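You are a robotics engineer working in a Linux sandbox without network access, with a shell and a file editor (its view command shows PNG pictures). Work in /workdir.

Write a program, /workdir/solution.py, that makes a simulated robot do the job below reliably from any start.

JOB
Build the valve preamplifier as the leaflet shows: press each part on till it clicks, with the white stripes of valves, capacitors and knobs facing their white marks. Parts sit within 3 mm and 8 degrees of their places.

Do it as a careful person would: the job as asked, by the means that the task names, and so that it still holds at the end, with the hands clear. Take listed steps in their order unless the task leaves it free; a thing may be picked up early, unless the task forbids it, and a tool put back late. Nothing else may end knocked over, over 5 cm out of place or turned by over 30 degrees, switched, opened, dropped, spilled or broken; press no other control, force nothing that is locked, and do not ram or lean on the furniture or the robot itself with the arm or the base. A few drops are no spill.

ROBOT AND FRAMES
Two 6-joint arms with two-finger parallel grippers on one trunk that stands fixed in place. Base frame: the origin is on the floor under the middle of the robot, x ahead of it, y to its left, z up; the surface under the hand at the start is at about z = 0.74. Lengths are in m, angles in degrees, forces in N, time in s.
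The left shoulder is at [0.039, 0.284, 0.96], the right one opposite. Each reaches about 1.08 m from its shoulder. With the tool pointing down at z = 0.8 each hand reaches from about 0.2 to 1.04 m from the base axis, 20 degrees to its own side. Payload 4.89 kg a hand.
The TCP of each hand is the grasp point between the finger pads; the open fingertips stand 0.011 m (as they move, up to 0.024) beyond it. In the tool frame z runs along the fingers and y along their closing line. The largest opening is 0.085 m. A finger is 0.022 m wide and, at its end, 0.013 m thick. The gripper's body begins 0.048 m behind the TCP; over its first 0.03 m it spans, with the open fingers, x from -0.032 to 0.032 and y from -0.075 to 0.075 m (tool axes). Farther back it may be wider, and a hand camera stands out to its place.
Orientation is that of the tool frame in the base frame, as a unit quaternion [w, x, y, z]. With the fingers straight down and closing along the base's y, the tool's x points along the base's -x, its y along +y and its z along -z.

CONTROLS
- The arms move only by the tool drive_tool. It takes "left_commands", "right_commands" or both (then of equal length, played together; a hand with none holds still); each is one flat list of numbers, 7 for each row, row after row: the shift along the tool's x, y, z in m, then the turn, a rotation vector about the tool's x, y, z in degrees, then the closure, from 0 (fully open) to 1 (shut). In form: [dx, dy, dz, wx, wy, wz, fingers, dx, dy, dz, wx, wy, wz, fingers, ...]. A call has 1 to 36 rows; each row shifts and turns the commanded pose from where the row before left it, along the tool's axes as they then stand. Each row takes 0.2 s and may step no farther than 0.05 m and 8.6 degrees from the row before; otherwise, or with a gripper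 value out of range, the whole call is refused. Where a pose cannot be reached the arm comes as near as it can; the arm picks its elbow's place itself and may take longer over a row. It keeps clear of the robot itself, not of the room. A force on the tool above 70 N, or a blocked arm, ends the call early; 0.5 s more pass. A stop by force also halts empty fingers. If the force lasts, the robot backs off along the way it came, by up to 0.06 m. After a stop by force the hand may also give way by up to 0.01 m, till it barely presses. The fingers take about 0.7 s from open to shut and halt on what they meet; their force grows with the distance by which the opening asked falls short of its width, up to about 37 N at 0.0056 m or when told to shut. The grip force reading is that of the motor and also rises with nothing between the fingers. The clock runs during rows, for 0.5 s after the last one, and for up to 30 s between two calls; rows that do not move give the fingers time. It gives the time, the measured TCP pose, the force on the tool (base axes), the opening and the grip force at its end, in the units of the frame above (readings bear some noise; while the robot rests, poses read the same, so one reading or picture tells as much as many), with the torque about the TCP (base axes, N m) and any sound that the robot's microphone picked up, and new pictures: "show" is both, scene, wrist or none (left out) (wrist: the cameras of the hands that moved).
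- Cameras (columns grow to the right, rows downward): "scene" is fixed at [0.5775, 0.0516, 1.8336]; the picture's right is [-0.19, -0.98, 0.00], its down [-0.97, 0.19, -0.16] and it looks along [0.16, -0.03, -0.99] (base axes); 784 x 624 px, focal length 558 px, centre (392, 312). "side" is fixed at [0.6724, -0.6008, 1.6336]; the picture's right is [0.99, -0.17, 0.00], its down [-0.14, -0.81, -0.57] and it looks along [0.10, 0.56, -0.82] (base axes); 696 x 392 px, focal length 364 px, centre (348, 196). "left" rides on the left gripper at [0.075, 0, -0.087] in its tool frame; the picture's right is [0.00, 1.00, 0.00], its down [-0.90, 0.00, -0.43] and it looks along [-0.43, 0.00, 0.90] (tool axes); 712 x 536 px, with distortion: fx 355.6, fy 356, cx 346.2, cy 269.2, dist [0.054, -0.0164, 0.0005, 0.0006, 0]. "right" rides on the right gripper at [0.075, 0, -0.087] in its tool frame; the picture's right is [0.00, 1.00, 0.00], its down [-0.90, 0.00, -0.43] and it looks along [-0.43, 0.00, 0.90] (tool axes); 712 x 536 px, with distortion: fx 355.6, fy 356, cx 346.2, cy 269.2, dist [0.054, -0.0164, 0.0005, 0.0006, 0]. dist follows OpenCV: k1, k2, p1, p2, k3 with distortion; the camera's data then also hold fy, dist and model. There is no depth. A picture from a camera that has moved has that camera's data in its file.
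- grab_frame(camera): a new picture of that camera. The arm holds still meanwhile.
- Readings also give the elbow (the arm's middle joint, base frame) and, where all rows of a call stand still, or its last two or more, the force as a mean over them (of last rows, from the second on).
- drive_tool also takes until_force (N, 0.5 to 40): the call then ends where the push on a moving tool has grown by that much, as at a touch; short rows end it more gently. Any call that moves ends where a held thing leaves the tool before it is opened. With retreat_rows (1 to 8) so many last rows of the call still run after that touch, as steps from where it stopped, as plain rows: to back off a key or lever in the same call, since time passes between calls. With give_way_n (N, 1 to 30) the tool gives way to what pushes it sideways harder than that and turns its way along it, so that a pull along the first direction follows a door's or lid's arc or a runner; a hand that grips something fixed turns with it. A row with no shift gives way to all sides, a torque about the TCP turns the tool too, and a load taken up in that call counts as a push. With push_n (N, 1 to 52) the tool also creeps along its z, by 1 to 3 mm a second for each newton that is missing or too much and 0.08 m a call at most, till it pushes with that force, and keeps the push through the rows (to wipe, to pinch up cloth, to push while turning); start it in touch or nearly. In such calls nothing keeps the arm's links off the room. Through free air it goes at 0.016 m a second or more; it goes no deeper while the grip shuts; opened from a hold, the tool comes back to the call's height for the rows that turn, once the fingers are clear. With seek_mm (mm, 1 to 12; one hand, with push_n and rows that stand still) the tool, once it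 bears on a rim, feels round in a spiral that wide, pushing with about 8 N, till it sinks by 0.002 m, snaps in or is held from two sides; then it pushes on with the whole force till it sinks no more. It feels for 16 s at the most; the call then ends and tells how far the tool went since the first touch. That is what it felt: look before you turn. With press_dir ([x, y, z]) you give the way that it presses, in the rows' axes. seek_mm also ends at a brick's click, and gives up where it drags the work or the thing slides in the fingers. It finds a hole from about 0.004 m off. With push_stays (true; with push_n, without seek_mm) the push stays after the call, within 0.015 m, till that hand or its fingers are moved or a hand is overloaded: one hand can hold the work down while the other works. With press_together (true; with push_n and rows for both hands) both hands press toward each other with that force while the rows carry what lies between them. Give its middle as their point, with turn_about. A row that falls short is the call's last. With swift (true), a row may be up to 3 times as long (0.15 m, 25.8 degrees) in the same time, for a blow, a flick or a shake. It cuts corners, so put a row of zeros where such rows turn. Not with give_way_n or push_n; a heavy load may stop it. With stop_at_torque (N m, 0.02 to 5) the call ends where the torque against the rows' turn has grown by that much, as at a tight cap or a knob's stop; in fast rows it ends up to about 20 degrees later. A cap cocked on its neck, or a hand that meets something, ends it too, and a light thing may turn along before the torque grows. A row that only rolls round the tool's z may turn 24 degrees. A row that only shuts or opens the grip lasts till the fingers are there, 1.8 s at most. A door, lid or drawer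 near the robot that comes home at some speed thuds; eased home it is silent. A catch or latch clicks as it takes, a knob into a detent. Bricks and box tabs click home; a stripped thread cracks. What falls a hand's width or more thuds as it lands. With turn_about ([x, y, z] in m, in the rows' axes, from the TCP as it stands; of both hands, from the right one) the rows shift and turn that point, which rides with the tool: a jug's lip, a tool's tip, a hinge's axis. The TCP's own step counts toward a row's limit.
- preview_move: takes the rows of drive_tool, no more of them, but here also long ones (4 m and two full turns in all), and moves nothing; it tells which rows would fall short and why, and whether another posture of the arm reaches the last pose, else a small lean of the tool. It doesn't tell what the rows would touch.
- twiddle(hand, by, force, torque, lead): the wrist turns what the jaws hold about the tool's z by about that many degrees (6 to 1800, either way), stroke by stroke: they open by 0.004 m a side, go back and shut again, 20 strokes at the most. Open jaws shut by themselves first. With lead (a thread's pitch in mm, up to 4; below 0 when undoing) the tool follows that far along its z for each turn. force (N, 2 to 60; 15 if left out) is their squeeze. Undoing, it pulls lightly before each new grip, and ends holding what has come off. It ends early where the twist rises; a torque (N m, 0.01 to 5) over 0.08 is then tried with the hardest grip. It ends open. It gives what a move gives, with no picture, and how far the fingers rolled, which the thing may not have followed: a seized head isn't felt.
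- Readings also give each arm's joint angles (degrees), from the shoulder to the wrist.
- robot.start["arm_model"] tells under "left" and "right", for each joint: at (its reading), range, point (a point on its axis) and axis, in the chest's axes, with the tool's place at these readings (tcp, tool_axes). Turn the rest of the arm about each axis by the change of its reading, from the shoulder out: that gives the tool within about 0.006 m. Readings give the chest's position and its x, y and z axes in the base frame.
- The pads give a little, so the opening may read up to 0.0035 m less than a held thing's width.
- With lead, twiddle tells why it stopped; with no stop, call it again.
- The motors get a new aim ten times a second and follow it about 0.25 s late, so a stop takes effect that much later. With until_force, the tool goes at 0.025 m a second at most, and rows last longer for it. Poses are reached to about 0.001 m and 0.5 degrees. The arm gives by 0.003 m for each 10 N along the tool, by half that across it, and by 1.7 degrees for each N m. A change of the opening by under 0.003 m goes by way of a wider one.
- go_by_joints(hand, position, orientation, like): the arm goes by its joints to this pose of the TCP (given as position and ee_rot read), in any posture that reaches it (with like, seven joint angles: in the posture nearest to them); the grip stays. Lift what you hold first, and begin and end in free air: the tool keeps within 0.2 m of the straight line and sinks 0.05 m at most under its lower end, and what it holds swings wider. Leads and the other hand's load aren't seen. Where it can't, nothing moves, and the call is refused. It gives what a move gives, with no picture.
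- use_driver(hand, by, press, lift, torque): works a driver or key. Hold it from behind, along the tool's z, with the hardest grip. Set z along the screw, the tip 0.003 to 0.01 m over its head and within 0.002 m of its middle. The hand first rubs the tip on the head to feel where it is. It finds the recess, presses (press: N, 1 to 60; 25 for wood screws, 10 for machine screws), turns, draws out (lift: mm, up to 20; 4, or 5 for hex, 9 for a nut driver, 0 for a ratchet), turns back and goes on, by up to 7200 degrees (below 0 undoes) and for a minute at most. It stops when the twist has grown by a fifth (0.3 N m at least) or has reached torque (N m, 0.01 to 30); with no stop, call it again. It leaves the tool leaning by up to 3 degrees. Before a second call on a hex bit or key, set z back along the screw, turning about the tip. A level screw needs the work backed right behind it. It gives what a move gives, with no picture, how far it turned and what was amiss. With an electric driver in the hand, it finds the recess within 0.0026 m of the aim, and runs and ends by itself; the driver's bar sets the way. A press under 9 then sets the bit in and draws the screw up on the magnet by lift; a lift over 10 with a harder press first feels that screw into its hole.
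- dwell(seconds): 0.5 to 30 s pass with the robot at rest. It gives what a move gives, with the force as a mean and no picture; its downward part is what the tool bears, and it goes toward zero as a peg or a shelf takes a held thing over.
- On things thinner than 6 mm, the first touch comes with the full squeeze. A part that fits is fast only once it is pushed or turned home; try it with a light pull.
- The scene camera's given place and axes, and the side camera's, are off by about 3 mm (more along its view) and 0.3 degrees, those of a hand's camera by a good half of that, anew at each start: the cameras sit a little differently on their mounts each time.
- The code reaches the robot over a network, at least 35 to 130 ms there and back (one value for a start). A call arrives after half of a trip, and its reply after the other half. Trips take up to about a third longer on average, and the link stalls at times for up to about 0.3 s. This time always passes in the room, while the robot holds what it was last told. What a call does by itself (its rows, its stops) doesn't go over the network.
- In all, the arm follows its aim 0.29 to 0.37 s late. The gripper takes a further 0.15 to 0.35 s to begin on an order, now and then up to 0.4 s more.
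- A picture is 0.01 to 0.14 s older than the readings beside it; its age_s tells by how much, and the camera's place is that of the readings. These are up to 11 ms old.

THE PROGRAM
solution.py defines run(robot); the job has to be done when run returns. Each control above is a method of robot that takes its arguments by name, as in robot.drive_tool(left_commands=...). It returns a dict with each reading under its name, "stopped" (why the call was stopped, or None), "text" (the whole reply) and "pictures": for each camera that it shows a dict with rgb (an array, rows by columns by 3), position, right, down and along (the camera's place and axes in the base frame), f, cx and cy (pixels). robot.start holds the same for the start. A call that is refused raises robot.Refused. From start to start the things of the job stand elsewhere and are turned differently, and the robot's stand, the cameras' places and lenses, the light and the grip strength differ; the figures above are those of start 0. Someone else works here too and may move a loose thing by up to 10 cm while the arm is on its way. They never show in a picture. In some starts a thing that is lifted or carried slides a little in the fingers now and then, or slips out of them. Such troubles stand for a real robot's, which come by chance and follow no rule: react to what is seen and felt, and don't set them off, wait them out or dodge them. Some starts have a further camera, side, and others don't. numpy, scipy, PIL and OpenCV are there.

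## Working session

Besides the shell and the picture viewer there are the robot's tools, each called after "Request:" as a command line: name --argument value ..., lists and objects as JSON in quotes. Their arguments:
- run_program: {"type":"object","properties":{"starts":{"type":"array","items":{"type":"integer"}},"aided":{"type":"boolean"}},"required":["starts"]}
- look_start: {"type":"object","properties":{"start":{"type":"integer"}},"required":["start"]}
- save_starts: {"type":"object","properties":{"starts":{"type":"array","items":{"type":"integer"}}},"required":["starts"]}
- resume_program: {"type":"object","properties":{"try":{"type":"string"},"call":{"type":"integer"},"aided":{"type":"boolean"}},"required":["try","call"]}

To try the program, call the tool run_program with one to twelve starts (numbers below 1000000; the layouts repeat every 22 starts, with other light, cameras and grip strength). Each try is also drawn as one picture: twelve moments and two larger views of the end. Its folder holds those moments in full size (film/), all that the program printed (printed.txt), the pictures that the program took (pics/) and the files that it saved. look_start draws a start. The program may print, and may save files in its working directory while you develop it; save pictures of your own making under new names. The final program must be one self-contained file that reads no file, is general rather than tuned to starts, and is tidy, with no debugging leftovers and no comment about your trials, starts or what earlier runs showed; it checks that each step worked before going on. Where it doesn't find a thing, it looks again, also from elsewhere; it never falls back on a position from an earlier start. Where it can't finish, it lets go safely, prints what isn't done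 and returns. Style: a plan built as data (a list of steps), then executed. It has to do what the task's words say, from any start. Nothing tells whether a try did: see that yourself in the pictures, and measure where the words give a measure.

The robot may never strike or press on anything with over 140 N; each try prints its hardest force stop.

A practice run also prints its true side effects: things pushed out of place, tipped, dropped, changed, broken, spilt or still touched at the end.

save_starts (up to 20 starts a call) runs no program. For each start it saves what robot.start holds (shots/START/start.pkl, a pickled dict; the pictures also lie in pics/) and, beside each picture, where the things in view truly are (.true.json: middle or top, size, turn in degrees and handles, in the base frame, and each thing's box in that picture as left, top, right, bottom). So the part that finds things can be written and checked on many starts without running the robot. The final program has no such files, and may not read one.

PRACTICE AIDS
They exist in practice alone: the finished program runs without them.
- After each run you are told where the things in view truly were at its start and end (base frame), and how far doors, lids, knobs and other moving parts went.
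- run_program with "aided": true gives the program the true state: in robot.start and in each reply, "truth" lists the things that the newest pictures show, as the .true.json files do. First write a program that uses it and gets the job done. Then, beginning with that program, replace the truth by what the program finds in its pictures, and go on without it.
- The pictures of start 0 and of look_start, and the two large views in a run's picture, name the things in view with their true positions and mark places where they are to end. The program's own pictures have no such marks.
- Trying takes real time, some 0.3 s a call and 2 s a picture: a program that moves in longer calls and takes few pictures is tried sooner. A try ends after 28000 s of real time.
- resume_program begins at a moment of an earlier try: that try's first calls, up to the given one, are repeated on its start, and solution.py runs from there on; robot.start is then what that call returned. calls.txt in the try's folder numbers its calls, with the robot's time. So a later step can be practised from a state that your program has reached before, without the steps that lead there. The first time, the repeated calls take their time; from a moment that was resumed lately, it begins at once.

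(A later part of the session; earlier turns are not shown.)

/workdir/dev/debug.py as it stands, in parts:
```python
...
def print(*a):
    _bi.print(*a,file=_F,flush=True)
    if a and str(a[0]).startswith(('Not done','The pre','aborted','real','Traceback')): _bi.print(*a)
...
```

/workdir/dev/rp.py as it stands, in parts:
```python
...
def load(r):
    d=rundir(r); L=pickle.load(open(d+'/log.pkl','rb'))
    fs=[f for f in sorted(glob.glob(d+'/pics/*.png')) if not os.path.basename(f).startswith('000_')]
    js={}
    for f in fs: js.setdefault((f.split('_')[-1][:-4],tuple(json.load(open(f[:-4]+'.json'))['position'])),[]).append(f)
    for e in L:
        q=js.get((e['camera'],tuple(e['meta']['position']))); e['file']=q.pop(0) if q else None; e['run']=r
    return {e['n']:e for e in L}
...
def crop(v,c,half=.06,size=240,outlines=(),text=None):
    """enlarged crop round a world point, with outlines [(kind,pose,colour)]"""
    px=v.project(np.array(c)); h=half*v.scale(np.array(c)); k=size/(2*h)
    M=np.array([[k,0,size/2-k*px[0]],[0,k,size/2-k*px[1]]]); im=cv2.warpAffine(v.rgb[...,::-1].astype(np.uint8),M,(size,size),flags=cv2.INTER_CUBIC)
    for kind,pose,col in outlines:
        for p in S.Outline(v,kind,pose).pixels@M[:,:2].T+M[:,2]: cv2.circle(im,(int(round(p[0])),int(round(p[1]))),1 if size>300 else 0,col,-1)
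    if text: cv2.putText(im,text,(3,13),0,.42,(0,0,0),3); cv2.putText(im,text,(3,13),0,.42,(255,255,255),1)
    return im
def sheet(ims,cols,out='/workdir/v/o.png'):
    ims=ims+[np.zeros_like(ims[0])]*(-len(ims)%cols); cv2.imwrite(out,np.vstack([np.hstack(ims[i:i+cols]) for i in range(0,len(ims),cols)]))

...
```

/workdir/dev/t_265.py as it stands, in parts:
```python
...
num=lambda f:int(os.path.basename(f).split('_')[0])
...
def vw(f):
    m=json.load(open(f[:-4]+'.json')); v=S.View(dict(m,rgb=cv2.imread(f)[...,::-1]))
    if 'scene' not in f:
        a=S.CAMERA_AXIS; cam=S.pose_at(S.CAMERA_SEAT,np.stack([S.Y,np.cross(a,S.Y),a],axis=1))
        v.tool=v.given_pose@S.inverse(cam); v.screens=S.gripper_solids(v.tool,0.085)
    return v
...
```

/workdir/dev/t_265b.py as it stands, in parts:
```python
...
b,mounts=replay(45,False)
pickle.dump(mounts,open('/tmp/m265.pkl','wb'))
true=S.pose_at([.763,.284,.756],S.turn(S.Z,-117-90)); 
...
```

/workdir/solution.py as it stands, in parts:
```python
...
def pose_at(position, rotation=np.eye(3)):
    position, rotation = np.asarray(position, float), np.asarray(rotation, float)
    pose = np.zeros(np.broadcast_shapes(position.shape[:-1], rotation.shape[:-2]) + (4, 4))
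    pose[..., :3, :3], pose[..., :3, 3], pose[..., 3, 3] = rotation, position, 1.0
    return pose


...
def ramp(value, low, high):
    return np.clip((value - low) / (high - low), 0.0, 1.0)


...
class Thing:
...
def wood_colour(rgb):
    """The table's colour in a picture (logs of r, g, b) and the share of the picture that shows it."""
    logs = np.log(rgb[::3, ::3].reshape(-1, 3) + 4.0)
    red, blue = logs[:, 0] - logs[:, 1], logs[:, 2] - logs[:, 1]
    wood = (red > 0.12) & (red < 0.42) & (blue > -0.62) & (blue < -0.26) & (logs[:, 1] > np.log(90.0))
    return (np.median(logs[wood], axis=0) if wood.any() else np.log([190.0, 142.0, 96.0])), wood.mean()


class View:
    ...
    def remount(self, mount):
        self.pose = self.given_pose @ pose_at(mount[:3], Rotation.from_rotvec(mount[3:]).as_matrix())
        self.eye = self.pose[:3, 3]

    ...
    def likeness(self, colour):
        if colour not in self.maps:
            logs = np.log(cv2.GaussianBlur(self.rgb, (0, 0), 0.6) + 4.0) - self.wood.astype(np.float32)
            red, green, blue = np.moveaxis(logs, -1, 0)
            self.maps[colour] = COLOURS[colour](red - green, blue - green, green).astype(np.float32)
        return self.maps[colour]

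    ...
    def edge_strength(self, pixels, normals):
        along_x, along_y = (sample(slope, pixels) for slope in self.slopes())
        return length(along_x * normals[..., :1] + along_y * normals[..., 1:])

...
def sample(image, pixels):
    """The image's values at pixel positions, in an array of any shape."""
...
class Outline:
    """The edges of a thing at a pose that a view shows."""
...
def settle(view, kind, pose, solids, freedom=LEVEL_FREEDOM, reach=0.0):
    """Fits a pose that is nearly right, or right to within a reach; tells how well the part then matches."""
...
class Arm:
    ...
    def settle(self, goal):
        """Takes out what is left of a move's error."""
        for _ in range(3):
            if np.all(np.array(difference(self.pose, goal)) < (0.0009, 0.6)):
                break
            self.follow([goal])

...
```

View /tmp/o265.png

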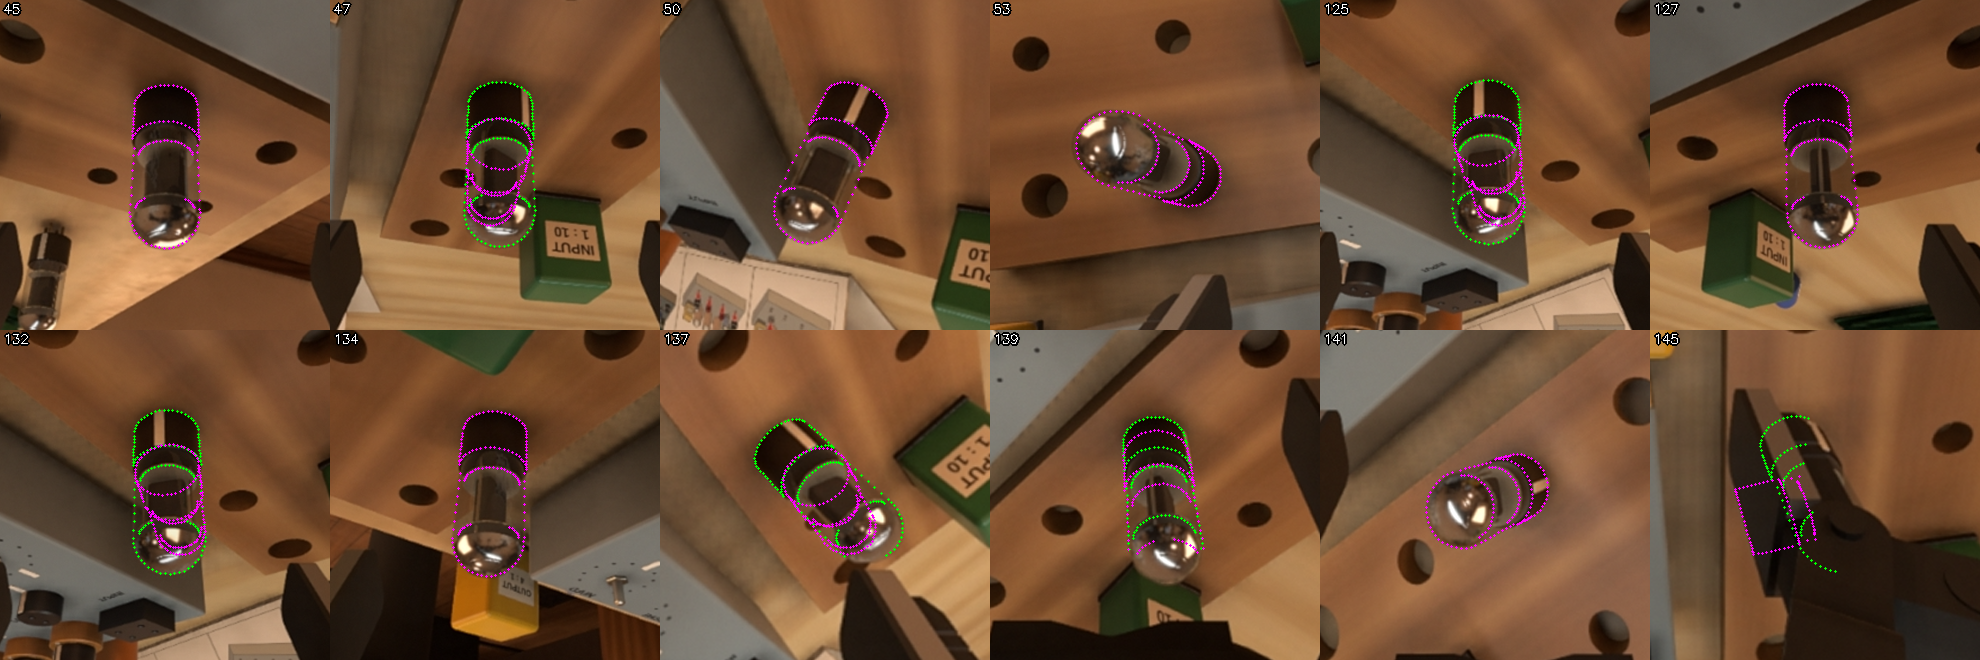

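```bash
cd /workdir && sed -n 440,580p solution.py; cat > dev/t_265c.py <<'E'
from t_265 import *
import pickle
mounts=pickle.load(open('/tmp/m265.pkl','rb'))
true=S.pose_at([.763,.285,.756]); ims=[];ims2=[];ims3=[]
for n in (45,47,50,53,125,137):
    f=[f for f in fs if num(f)==n][0]; v=vw(f); v.remount(mounts['left' if 'left' in f else 'right'])
    k=S.VALVE; sc,p=S.settle(v,k,true,[]); o=S.Outline(v,k,p,[])
    pixels=o.pixels[None]; edge=S.ramp(v.edge_strength(pixels,o.normals),.008,.05).mean()
    offs=np.array([-max(.1*o.span,1.2),-.3*o.span,max(.1*o.span,2.)])
    rings=pixels[:,o.outer]+o.normals[o.outer]*offs[:,None,None,None]
    own,second=(S.sample(v.likeness(c),rings) for c in (k.colour,k.second_colour))
    print(n,'score %.2f edge %.2f'%(sc,edge),'own',own.mean(axis=(1,2)),'second',second.mean(axis=(1,2)),S.wood_colour(v.rgb))
    c=S.Thing(k,p).centre; ims.append(crop(v,c,.1,300,[],str(n))); rgb=v.rgb
    for L,col in ((ims2,k.colour),(ims3,k.second_colour)):
        v.rgb=np.repeat(255*v.likeness(col)[...,None],3,axis=2); L.append(crop(v,c,.1,300,[],col)); v.rgb=rgb
sheet(ims+ims2+ims3,6,'/tmp/o265.png')
for f in fs:
    if num(f) in (163,174,191,203,216,227,245,262,278,292,306,324,339,356):
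        v=vw(f); print(num(f),v.tool[:3,3]-[0,0,.1],v.tool[:3,2])
E
dev/dv t_265c.py
```

```text
def arm_balls(hand, joints):
    """Balls along the forearm and the wrist, in the base frame: centres and radii."""
    corners = forward_kinematics(hand, joints)[1]
    shares = [(0, share) for share in np.linspace(0.0, 1.0, 7)] + [(1, -0.3), (1, 0.5), (1, 1.0), (2, -0.3), (2, 1.1)]
    centres = [corners[..., n, :] * (1 - share) + corners[..., n + 1, :] * share for n, share in shares]
    return np.stack(centres, axis=-2), np.full(len(shares), 0.055)


def robot_balls(hand, tools, joints, width, tip=None, load=np.zeros((0, 3))):
    """Balls round the whole arm, and points on its load, for each of the tool poses."""
    centres, radii = hand_balls(round(width, 3), round(fingertip(width) if tip is None else tip, 4))
    arm_centres, arm_radii = arm_balls(hand, joints)
    centres = np.vstack([centres, load]) @ np.swapaxes(tools[:, :3, :3], 1, 2) + tools[:, None, :3, 3]
    return np.concatenate([centres, arm_centres], axis=1), np.concatenate([radii, np.zeros(len(load)), arm_radii])


# ------------------------------------------------------------------ pictures

def is_neutral_dark(red, blue, light):
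    return (ramp(-light, 0.28, 0.55) * ramp(-red, -0.30, -0.15) * ramp(blue, -0.45, -0.25)
            * ramp(-blue, -0.55, -0.42) * ramp(red + 0.9 * blue, -0.35, -0.2))


# How like a colour a pixel is, from its log ratios red/green and blue/green and its log
# brightness, each taken against the table's wood.
COLOURS = {
    'blue': lambda red, blue, light: ramp(blue, 0.40, 0.54),
    'bluish': lambda red, blue, light: ramp(blue, 0.30, 0.38),
    'navy': lambda red, blue, light: np.maximum(ramp(blue, 0.40, 0.54), ramp(-light - red, 0.85, 1.15)),
    'green': lambda red, blue, light: ramp(-red - 0.9 * blue, 0.12, 0.26) * ramp(-red, 0.15, 0.3),
    'red': lambda red, blue, light: ramp(red + blue, 0.22, 0.4) * ramp(red, 0.1, 0.25),
    'yellow': lambda red, blue, light: (ramp(-blue - 1.5 * red, 0.1, 0.28) * ramp(-blue, 0.1, 0.25)
                                        * ramp(red, -0.2, -0.1) * ramp(light, -1.5, -1.1)),
    'copper': lambda red, blue, light: ramp(red + 0.12 * blue, 0.17, 0.27) * ramp(-red - blue, -0.25, -0.1),
    'dark': is_neutral_dark,
    'shade': lambda red, blue, light: ramp(-light, 0.35, 0.6),
    'lit': lambda red, blue, light: ramp(light, -0.95, -0.75),
    'grey': lambda red, blue, light: ramp(blue, 0.15, 0.28) * ramp(-blue, -0.60, -0.48),
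    'steel': lambda red, blue, light: ramp(blue, 0.22, 0.29) * ramp(-blue, -0.55, -0.45) * ramp(light, -0.7, -0.45),
    'paper': lambda red, blue, light: ramp(blue, 0.09, 0.14) * ramp(-blue, -0.30, -0.26) * ramp(light, 0.0, 0.1),
    'teak': lambda red, blue, light: ramp(red + 0.6 * blue, 0.035, 0.075) * ramp(-red, -0.35, -0.25),
    'foreign': lambda red, blue, light: ramp(np.hypot(red, blue), 0.2, 0.3),
    'wood': lambda red, blue, light: ramp(-np.hypot(red, blue), -0.22, -0.12) * ramp(light, -0.65, -0.45),
}


def wood_colour(rgb):
    """The table's colour in a picture (logs of r, g, b) and the share of the picture that shows it."""
    logs = np.log(rgb[::3, ::3].reshape(-1, 3) + 4.0)
    red, blue = logs[:, 0] - logs[:, 1], logs[:, 2] - logs[:, 1]
    wood = (red > 0.12) & (red < 0.42) & (blue > -0.62) & (blue < -0.26) & (logs[:, 1] > np.log(90.0))
    return (np.median(logs[wood], axis=0) if wood.any() else np.log([190.0, 142.0, 96.0])), wood.mean()


class View:
    """One picture and its camera. 'mount' corrects the camera's given pose, in its own axes."""

    def __init__(self, picture, mount=np.zeros(6), wood=None):
        self.rgb = np.asarray(picture['rgb'], np.float32)
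        self.size = np.array(self.rgb.shape[1::-1])
        axes = np.stack([picture['right'], picture['down'], picture['along']], axis=1)
        self.given_pose = pose_at(picture['position'], axes)
        self.focal = np.array([picture['f'], picture.get('fy', picture['f'])])
        self.middle = np.array([picture['cx'], picture['cy']]) - 0.5
        self.distortion = np.array(picture.get('dist', np.zeros(5)), float)
        self.wood = wood_colour(self.rgb)[0] if wood is None else wood
        self.screens = []                                   # solids of the robot that block the sight
        self.usable = np.ones(self.rgb.shape[:2], np.float32)
        self.maps = {}
        self.remount(mount)

    def remount(self, mount):
        self.pose = self.given_pose @ pose_at(mount[:3], Rotation.from_rotvec(mount[3:]).as_matrix())
        self.eye = self.pose[:3, 3]

    def project(self, points):
        inner = local(self.pose, points)
        depth = np.maximum(inner[..., 2], 1e-3)
        x, y = np.clip(inner[..., 0] / depth, -1.6, 1.6), np.clip(inner[..., 1] / depth, -1.6, 1.6)
        k1, k2, p1, p2, k3 = self.distortion
        square = x * x + y * y
        gain = 1 + square * (k1 + square * (k2 + square * k3))
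        return self.middle + self.focal * np.stack([x * gain + 2 * p1 * x * y + p2 * (square + 2 * x * x),
                                                    y * gain + 2 * p2 * x * y + p1 * (square + 2 * y * y)], axis=-1)

    def on_level(self, pixels, height):
        """Where the rays through these pixels meet a level plane."""
        flat = (np.reshape(pixels, (-1, 1, 2)) - self.middle) / self.focal
        flat = cv2.undistortPoints(flat, np.eye(3), self.distortion).reshape(-1, 2)
        rays = np.c_[flat, np.ones(len(flat))] @ self.pose[:3, :3].T
        points = self.eye + rays * ((height - self.eye[2]) / np.minimum(rays[:, 2], -1e-3))[:, None]
        return points.reshape(np.shape(pixels)[:-1] + (3,))

    def scale(self, point):
        """Pixels to the metre at a point."""
        return self.focal[0] / max(local(self.pose, point)[2], 0.03)

    def spread(self, point):
        """How loosely the view fixes a place on a level: the covariance of its x and y."""
        way = unit(point - self.eye)
        ahead = unit(way[:2])
        return (0.004 * length(point - self.eye)) ** 2 * (np.eye(2) + (1.0 / (way[2] ** 6 + 1e-3) - 1.0) * np.outer(ahead, ahead))

    def likeness(self, colour):
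        if colour not in self.maps:
            logs = np.log(cv2.GaussianBlur(self.rgb, (0, 0), 0.6) + 4.0) - self.wood.astype(np.float32)
            red, green, blue = np.moveaxis(logs, -1, 0)
            self.maps[colour] = COLOURS[colour](red - green, blue - green, green).astype(np.float32)
        return self.maps[colour]

    def slopes(self):
        """The picture's gradients along columns and rows, as shares of its local brightness."""
        if 'slopes' not in self.maps:
            smooth = cv2.GaussianBlur(self.rgb, (0, 0), 0.8)
            level = 8.0 * (cv2.GaussianBlur(self.rgb.mean(axis=2), (0, 0), 2.0)[..., None] + 30.0)
            self.maps['slopes'] = [cv2.Sobel(smooth, cv2.CV_32F, *order) / level for order in ((1, 0), (0, 1))]
        return self.maps['slopes']

    def edge_strength(self, pixels, normals):
        along_x, along_y = (sample(slope, pixels) for slope in self.slopes())
        return length(along_x * normals[..., :1] + along_y * normals[..., 1:])

    def sees(self, points, solids=()):
        pixels = self.project(points)
        seen = np.all((pixels > 3) & (pixels < self.size - 4), axis=-1) & (sample(self.usable, pixels) > 0.5)
        middle = points.reshape(-1, 3).mean(axis=0)
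        spread, way = length(points - middle).max(), unit(middle - self.eye)
        for solid in (*self.screens, *solids):
            if length(cross(solid.centre - self.eye, way)) < spread + length(solid.half):
                seen &= ~solid.hides(self.eye, points)
        return seen

    def blot(self, mask, solids, margin=0.002):
        """Clears the mask where these solids show, and gives it back."""
        for solid in solids:
            hull = cv2.convexHull(self.project(solid.skin(0.02)).round().astype(np.int32))
            cv2.fillConvexPoly(mask, hull, 0)
            cv2.polylines(mask, [hull], True, 0, 2 * int(np.ceil(margin * self.scale(solid.centre))))
        return mask

45 score 0.65 edge 0.97 own [0.484 0.784 0.396] second [0.029 0.115 0.   ] (array([5.176, 4.86 , 4.431], dtype=float32), np.float64(0.11837472419135252))
47 score 0.51 edge 0.97 own [0.506 0.581 0.593] second [0.003 0.098 0.   ] (array([5.124, 4.812, 4.382], dtype=float32), np.float64(0.2638608516032111))
50 score 0.45 edge 0.92 own [0.446 0.476 0.587] second [0.029 0.107 0.028] (array([5.094, 4.771, 4.317], dtype=float32), np.float64(0.36655556077179474))
53 score 0.58 edge 0.98 own [0.645 0.831 0.752] second [0.079 0.207 0.   ] (array([5.165, 4.89 , 4.477], dtype=float32), np.float64(0.3835735411483029))
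125 score 0.42 edge 0.94 own [0.463 0.528 0.763] second [0.    0.158 0.002] (array([5.124, 4.812, 4.394], dtype=float32), np.float64(0.2763015820853481))
137 score 0.48 edge 0.99 own [0.549 0.482 0.699] second [0.004 0.146 0.   ] (array([5.278, 4.97 , 4.522], dtype=float32), np.float64(0.3680813107365851))
163 [0.747 0.26  0.779] [ 0.    -0.768 -0.64 ]
174 [0.713 0.238 0.77 ] [ 0.316 -0.698 -0.643]
191 [0.747 0.256 0.779] [-0.002 -0.767 -0.642]
203 [0.749 0.257 0.78 ] [ 0.002 -0.766 -0.643]
216 [0.753 0.253 0.782] [ 0.003 -0.614 -0.789]
227 [0.715 0.24  0.77 ] [ 0.32  -0.696 -0.642]
245 [0.714 0.24  0.769] [ 0.32  -0.699 -0.639]
262 [0.719 0.228 0.772] [ 0.127 -0.11  -0.986]
278 [0.714 0.242 0.77 ] [ 0.001 -0.    -1.   ]
292 [0.713 0.242 0.769] [ 0.003 -0.004 -1.   ]
306 [0.719 0.228 0.773] [ 0.129 -0.117 -0.985]
324 [0.714 0.239 0.771] [ 0.    -0.002 -1.   ]
339 [0.718 0.227 0.773] [ 0.131 -0.117 -0.985]
356 [0.714 0.242 0.77 ] [ 0.002 -0.    -1.   ]
```

View /tmp/o265.png

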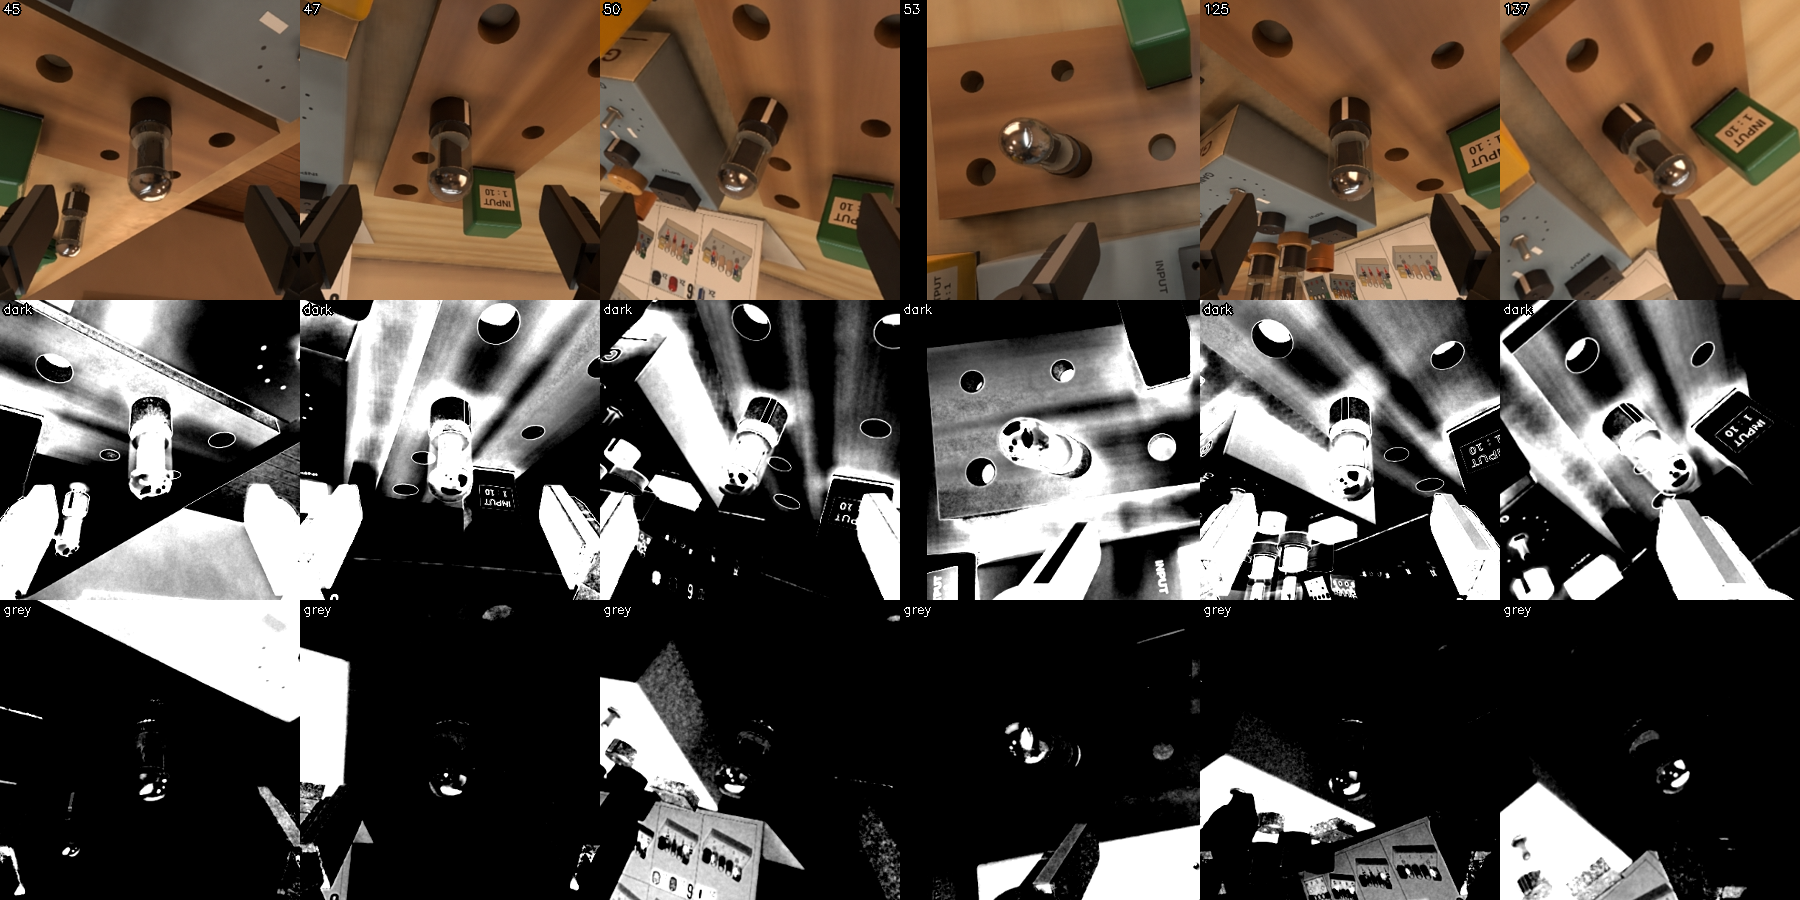

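```bash
cd /workdir && nproc; awk '/^def plan_path/,/^# -+ doing the job/' solution.py; ls runs/033_start265/pics | grep png | sed -n 150,270p | tr '\n' ' '; sed -n 735,839p runs/033_start265/calls.txt | tr '\n' ';'
```

```text
2
def plan_path(hand, start, goal, width, solids, load):
    """Tool poses from one pose to another, by the joints, raised or drawn in where things are in the way."""
    first, last = inverse_kinematics(hand, start), inverse_kinematics(hand, goal)
    share, best, solids = np.linspace(0.0, 1.0, 61)[:, None], None, solids + own_body(hand)
    for rise, draw in ((0, 0), (3, 0), (6, 0), (10, 0), (5, 15), (15, 0), (10, 30), (20, 20)):
        delay = 0.12 if rise else 0.0
        detour = np.array([0.0, -rise - 0.55 * draw, draw, -rise + 0.45 * draw, 0.0, 0.0])
        joints = (first + (last - first) * smoothstep((share - delay) / (1.0 - 2.0 * delay))
                  + detour * smoothstep(np.minimum(share, 1.0 - share) / 0.3))
        tools = forward_kinematics(hand, joints)[0]
        centres, radii = robot_balls(hand, tools, joints, width, load=load)
        gaps = clearance(centres, radii, [*solids, LOW_AIR])
        shortfall = min(0.02, gaps[0] - 0.002, gaps[-1] - 0.002) - gaps.min()
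        if best is None or shortfall < best[0]:
            best = shortfall, joints, clearance(centres, radii, solids)[1:].min() - min(gaps[0], 0.002)
        if shortfall <= 0.0:
            break
    if best[2] < 0.0:
        raise Setback('there is no free way for the arm')
    return best[1]


def plan_lift(hand, start, width, solids, load, table):
    """The corners of a way up for a gripped part. From near the table's edge or its back, it slants toward the middle."""
    depth = local(table.pose, start[:3, 3])[0]
    aside = np.clip(np.clip(depth, -0.15, 0.0) - depth, -0.10, 0.10) * table.pose[:3, 0]
    for height, share in ((0.025, 1.0), (0.05, 1.0), (0.025, 0.5), (0.075, 1.0), (0.05, 0.5), (0.075, 0.5)):
        tools = shifted(start, np.linspace(height * Z, HOVER * Z + share * aside, 16))
        joints = inverse_kinematics(hand, tools)
        gaps = clearance(*robot_balls(hand, tools, joints, width, load=load), solids + own_body(hand))
        if share * length(aside) > 0.03 and within_limits(joints).all() and gaps.min() > 0.015:
            return [tools[0], tools[-1]]
    return [shifted(start, HOVER * Z)]


# ------------------------------------------------------------------ driving an arm

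STRIDE, SWIVEL, MOST_ROWS = 0.046, 8.0, 36       # the most that a row shifts and turns, and rows to a call
TOUCH, PULL = 4.0, 9.0                           # the forces at which a guarded move and a light pull end
GIVE = 0.0007                                    # how far the arm gives for each newton that it presses with


def paced(effort):
    """Shares of a way, one for each row, that begin and end gently; 'effort' is its length in full rows."""
    count = int(np.ceil(effort)) + 2
    speeds = np.minimum(np.minimum(np.arange(count) + 1, count - np.arange(count)), 3)
    return np.cumsum(speeds) / speeds.sum()


def between(start, goal, shares):
    """Poses on the straight way from one pose to another."""
    twist = Rotation.from_matrix(start[:3, :3].T @ goal[:3, :3]).as_rotvec()
    return pose_at(start[:3, 3] + shares[:, None] * (goal[:3, 3] - start[:3, 3]),
                   start[:3, :3] @ Rotation.from_rotvec(shares[:, None] * twist).as_matrix())


def effort_of(start, goal):
    return np.max(np.array(difference(start, goal)) / (STRIDE, SWIVEL))


class Arm:
    """One arm with its gripper and its camera."""

    def __init__(self, robot, hand):
        self.robot, self.hand = robot, hand
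        self.mount = self.wood = None          # what is known of its camera
        self.leg = self.load = None            # the carry that it is on, and the part's pose in the tool's frame
        self.has_clicked = False
        self.pops = []                         # the tool's pose and width each time that a part was heard to pop loose
        self.read(robot.start)
        self.opening = self.width

    def read(self, reply):
        w, x, y, z = reply[f'{self.hand}_ee_rot']
        self.pose = pose_at(reply[f'{self.hand}_position'], Rotation.from_quat([x, y, z, w]).as_matrix())
        self.joints = np.delete(reply[f'{self.hand}_joint angles'], 2)
        self.width, self.force = reply[f'{self.hand}_width'], np.array(reply[f'{self.hand}_contact_force'])
        self.stop = reply.get('stopped') or ''
        for sound in re.findall('snap|click|pop', str(reply.get('heard'))):
            self.has_clicked = sound != 'pop'
            if sound == 'pop':
                self.pops.append((self.pose, self.width))

    @property
    def is_parked(self):
        return difference(self.pose, parking(self.hand))[0] < 0.02

    @property
    def load_skin(self):
        return Thing(self.leg.part.kind, self.load).skin(0.02) if self.leg else np.zeros((0, 3))

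    def follow(self, poses, **options):
        """Drives the tool through the poses, a row to each; tells whether it went all the way."""
        steps = inverse(np.array([self.pose, *poses[:-1]])) @ poses
        closure = np.clip(1.0 - self.opening / FULL_OPENING, 0.0, 1.0)
        rows = np.c_[steps[:, :3, 3], Rotation.from_matrix(steps[:, :3, :3]).as_rotvec(degrees=True), np.full(len(steps), closure)]
        for first in range(0, len(rows), MOST_ROWS):
            reply = self.robot.drive_tool(**{f'{self.hand}_commands': rows[first:first + MOST_ROWS].ravel().tolist()}, **options)
            self.read(reply)
            if self.stop:
                return False
        return True

    def glide(self, *goals, **options):
        """Moves the tool straight to each pose in turn; tells whether it went all the way."""
        ways = [between(start, goal, paced(effort_of(start, goal))) for start, goal in zip((self.pose, *goals), goals)]
        return self.follow(np.concatenate(ways), **options)

    def feel_along(self, goal, force=TOUCH):
        """Moves slowly to a pose, or till the tool touches something."""
        count = int(np.ceil(max(2.0 * effort_of(self.pose, goal), 1.0)))
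        self.follow(between(self.pose, goal, np.arange(1, count + 1) / count), until_force=force)

    def come_down(self, goal):
        """Feels its way down to a pose from right above it; tells whether it got there."""
        above = shifted(goal, (self.pose[2, 3] - goal[2, 3]) * Z)
        if np.any(np.array(difference(self.pose, above)) > (0.0025, 3.0)):
            self.glide(above)
        self.feel_along(goal)
        return self.pose[2, 3] - goal[2, 3] < (0.003 if self.stop else 0.007)

    def rise(self):
        self.glide(shifted(self.pose, HOVER * Z))

    def settle(self, goal):
        """Takes out what is left of a move's error."""
        for _ in range(3):
            if np.all(np.array(difference(self.pose, goal)) < (0.0009, 0.6)):
                break
            self.follow([goal])

    def travel(self, goal, solids):
        """Moves through free air, round the solids."""
        path = plan_path(self.hand, self.pose, goal, max(self.width, self.opening), solids, self.load_skin)
        tools = forward_kinematics(self.hand, path)[0]
        efforts = np.cumsum([0.0] + [effort_of(*pair) + 1e-6 for pair in zip(tools, tools[1:])])
        joints = np.stack([np.interp(paced(efforts[-1]) * efforts[-1], efforts, column) for column in path.T], axis=1)
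        has_arrived = self.follow([*forward_kinematics(self.hand, joints)[0], goal])
        if not has_arrived or np.any(np.array(difference(self.pose, goal)) > (0.008, 3.0)):
            raise Setback(f'the {self.hand} arm was stopped on its way')

    def set_opening(self, opening):
        self.opening = opening
        self.follow([self.pose])

    def is_closed_on(self, grip):
        return -0.0045 < self.width - grip.width < 0.003

    def height_over(self, place):
        """How far above a place the held part is, unless it has slid in the fingers."""
        return (self.pose @ self.load)[2, 3] - place[2, 3]

    def push_home(self, force):
        """Presses straight down, feeling round for the hole; tells whether the part has found it."""
        self.follow([self.pose], push_n=force, seek_mm=5.0, press_dir=(-self.pose[2, :3]).tolist())
        return self.has_clicked or 'it sank' in self.stop

    def bear_down(self, force, depth):
        """Presses a part that has found its hole straight down by a depth, and eases off again."""
        goal = shifted(self.pose, -(depth + GIVE * force) * Z)
        self.feel_along(goal, force)
        if not self.stop:
            self.follow([self.pose] * 3)
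            self.glide(shifted(self.pose, 0.85 * (self.pose[2, 3] - goal[2, 3]) * Z))

    def draw_out(self, height):
        """Lifts the gripped part with no more than a light pull; tells whether it came."""
        self.follow([self.pose] * 3)
        return self.glide(shifted(self.pose, height * Z), until_force=PULL + max(self.force[2], 0.0)) or self.width < 0.01

    def look(self):
        picture = self.robot.grab_frame(camera=self.hand)['pictures'][self.hand]
        wood, share = wood_colour(picture['rgb'])
        if share > 0.1 or self.wood is None:
            self.wood = wood
        view = View(picture, np.zeros(6) if self.mount is None else self.mount, self.wood)
        view.screens = gripper_solids(self.pose, self.width)
        return view


# ------------------------------------------------------------------ doing the job
487_left.png 489_left.png 491_left.png 493_left.png 498_scene.png 500_left.png 502_left.png 504_left.png 506_left.png 513_scene.png 515_left.png 517_left.png 519_left.png 521_left.png 527_scene.png 529_left.png 531_left.png 533_left.png 535_left.png 542_scene.png 544_left.png 546_left.png 548_left.png 550_left.png 557_scene.png 559_left.png 561_left.png 563_left.png 565_left.png 571_left.png 573_left.png 575_left.png 578_left.png 586_scene.png 588_left.png 590_left.png 592_left.png 594_left.png 601_left.png 609_left.png 618_left.png 627_right.png 632_right.png 642_left.png 649_left.png 656_left.png 665_left.png 673_left.png 675_left.png 677_left.png 679_left.png 681_left.png 687_left.png 694_left.png 696_left.png 704_left.png 713_right.png 721_right.png 726_right.png 731_left.png 738_left.png 743_left.png 747_left.png 753_left.png 757_left.png 761_left.png 763_left.png 765_left.png 769_right.png 776_right.png 783_right.png 787_scene.png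 789_left.png 791_left.png 793_scene.png 795_left.png 797_left.png 799_left.png 801_left.png 803_left.png 805_left.png 807_left.png 809_left.png 812_right.png 814_right.png 817_right.png 819_right.png 821_right.png 823_right.png 831_scene.png 833_left.png 835_left.png 837_scene.png 839_left.png 841_left.png 843_scene.png 845_left.png 847_left.png 849_left.png 851_left.png 853_left.png 855_left.png 857_left.png 859_left.png 862_right.png 864_right.png 866_right.png 868_right.png 870_right.png 881_right.png 886_right.png 735 2642.0 s drive_tool;736 2642.2 s grab_frame;737 2651.3 s drive_tool;738 2651.4 s grab_frame;739 2657.7 s drive_tool;740 2657.9 s grab_frame;741 2680.0 s drive_tool;742 2680.1 s grab_frame;743 2688.9 s drive_tool;744 2689.0 s grab_frame;745 2695.0 s drive_tool;746 2695.1 s grab_frame;747 2713.8 s drive_tool;748 2713.9 s grab_frame;749 2725.7 s drive_tool;750 2725.8 s grab_frame;751 2742.0 s drive_tool;752 2742.2 s grab_frame;753 2753.3 s drive_tool;754 2753.5 s grab_frame;755 2766.8 s drive_tool;756 2766.9 s grab_frame;757 2781.2 s drive_tool;758 2781.3 s grab_frame;759 2797.7 s drive_tool;760 2802.4 s drive_tool;761 2802.5 s grab_frame;762 2808.8 s drive_tool;763 2808.9 s grab_frame;764 2824.8 s drive_tool;765 2824.9 s grab_frame;766 2829.8 s drive_tool;767 2829.9 s grab_frame;768 2837.2 s drive_tool;769 2837.3 s grab_frame;770 2845.5 s drive_tool;771 2845.7 s grab_frame;772 2853.6 s drive_tool;773 2855.3 s drive_tool;774 2856.4 s drive_tool;775 2858.3 s drive_tool;776 2859.5 s drive_tool;777 2861.4 s drive_tool;778 2864.3 s drive_tool;779 2864.4 s grab_frame;780 2872.4 s drive_tool;781 2872.6 s grab_frame;782 2878.8 s drive_tool;783 2878.9 s grab_frame;784 2898.0 s drive_tool;785 2898.1 s grab_frame;786 2907.4 s drive_tool;787 2907.5 s grab_frame;788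 2912.9 s drive_tool;789 2913.0 s grab_frame;790 2930.1 s drive_tool;791 2930.2 s grab_frame;792 2939.3 s drive_tool;793 2939.4 s grab_frame;794 2945.3 s drive_tool;795 2945.4 s grab_frame;796 2964.1 s drive_tool;797 2964.2 s grab_frame;798 2972.3 s drive_tool;799 2972.4 s grab_frame;800 2985.9 s drive_tool;801 2986.0 s grab_frame;802 2996.1 s drive_tool;803 2996.2 s grab_frame;804 3006.4 s drive_tool;805 3006.6 s grab_frame;806 3017.1 s drive_tool;807 3017.2 s grab_frame;808 3031.8 s drive_tool;809 3036.4 s drive_tool;810 3036.5 s grab_frame;811 3041.9 s drive_tool;812 3042.0 s grab_frame;813 3054.7 s drive_tool;814 3054.8 s grab_frame;815 3062.0 s drive_tool;816 3062.1 s grab_frame;817 3069.7 s drive_tool;818 3069.8 s grab_frame;819 3078.4 s drive_tool;820 3079.7 s drive_tool;821 3080.8 s drive_tool;822 3082.6 s drive_tool;823 3083.8 s drive_tool;824 3085.6 s drive_tool;825 3086.8 s drive_tool;826 3088.7 s drive_tool;827 3093.1 s drive_tool;828 3093.2 s grab_frame;829 3099.3 s drive_tool;830 3101.2 s drive_tool;831 3102.9 s drive_tool;832 3106.4 s drive_tool;833 3106.5 s grab_frame;834 3126.6 s drive_tool;835 3127.5 s drive_tool;836 3129.1 s drive_tool;837 3130.4 s drive_tool;838 3132.1 s drive_tool;839 3137.2 s drive_tool;
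```

```bash
cd /workdir && ls runs/03[01]_*/log.pkl runs/026*/log.pkl | wc -l; ls dev/*.py | tr '\n' ' '; grep -n "'dark'" solution.py; python3 - <<'E'
from PIL import Image, ImageDraw
import glob,os
fs=sorted(glob.glob('runs/033_start265/pics/*.png'),key=lambda f:int(os.path.basename(f).split('_')[0]))
sel=fs[-48:]
W,H=240,180
im=Image.new('RGB',(W*8,H*6))
for i,f in enumerate(sel):
    p=Image.open(f).convert('RGB').resize((W,H))
    ImageDraw.Draw(p).text((3,3),f.split('/')[-1],fill=(255,255,0))
    im.paste(p,((i%8)*W,(i//8)*H))
im.save('/tmp/m265.png')
E
```

```text
36
dev/ba0.py dev/build.py dev/cam.py dev/colstat.py dev/debug.py dev/e1.py dev/ed.py dev/kin.py dev/lib.py dev/mont.py dev/rp.py dev/t_254.py dev/t_254b.py dev/t_254c.py dev/t_265.py dev/t_265b.py dev/t_265c.py dev/t_big.py dev/t_cal.py dev/t_drop.py dev/t_edge.py dev/t_end.py dev/t_f.py dev/t_first.py dev/t_first2.py dev/t_gloss.py dev/t_grey.py dev/t_hand.py dev/t_held.py dev/t_knob.py dev/t_knob2.py dev/t_knob3.py dev/t_knob4.py dev/t_lean.py dev/t_lean2.py dev/t_loc.py dev/t_nudge.py dev/t_parts.py dev/t_plan.py dev/t_rev.py dev/t_scene.py dev/t_seq.py dev/t_slip.py dev/t_stance.py dev/t_stripe.py dev/t_stripe2.py dev/t_w.py dev/top.py dev/x1.py dev/x2.py dev/x3.py dev/x4.py dev/xb.py dev/xch.py dev/xlib.py 42:VALVE = Kind('valve', 'dark', (0.015, 0.015), 0.070, 0.011, 0.011,
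52:BLACK_KNOB = Kind('black knob', 'dark', (0.017, 0.017), 0.020, 0.0, 0.012,
475:    'dark': is_neutral_dark,
702:        own[:2] = np.maximum(own[:2], outline.on_plate * sample(view.likeness('dark'), rings[:2]))
775:            underside = sample(view.likeness('navy' if kind is CAPACITOR else 'dark'), view.project(points[seen])).mean()
1087:    for operation, radius in ((cv2.MORPH_CLOSE, 0.004), (cv2.MORPH_OPEN, 0.009))[:1 + (kind.colour == 'dark')]:
1108:    if kind.colour == 'dark' and pose[2, 2] > 0.98:
1344:            where = free * region * (table_mask(view, self.table, (0.0,), -0.006) if colour == 'dark' else 1.0)
```

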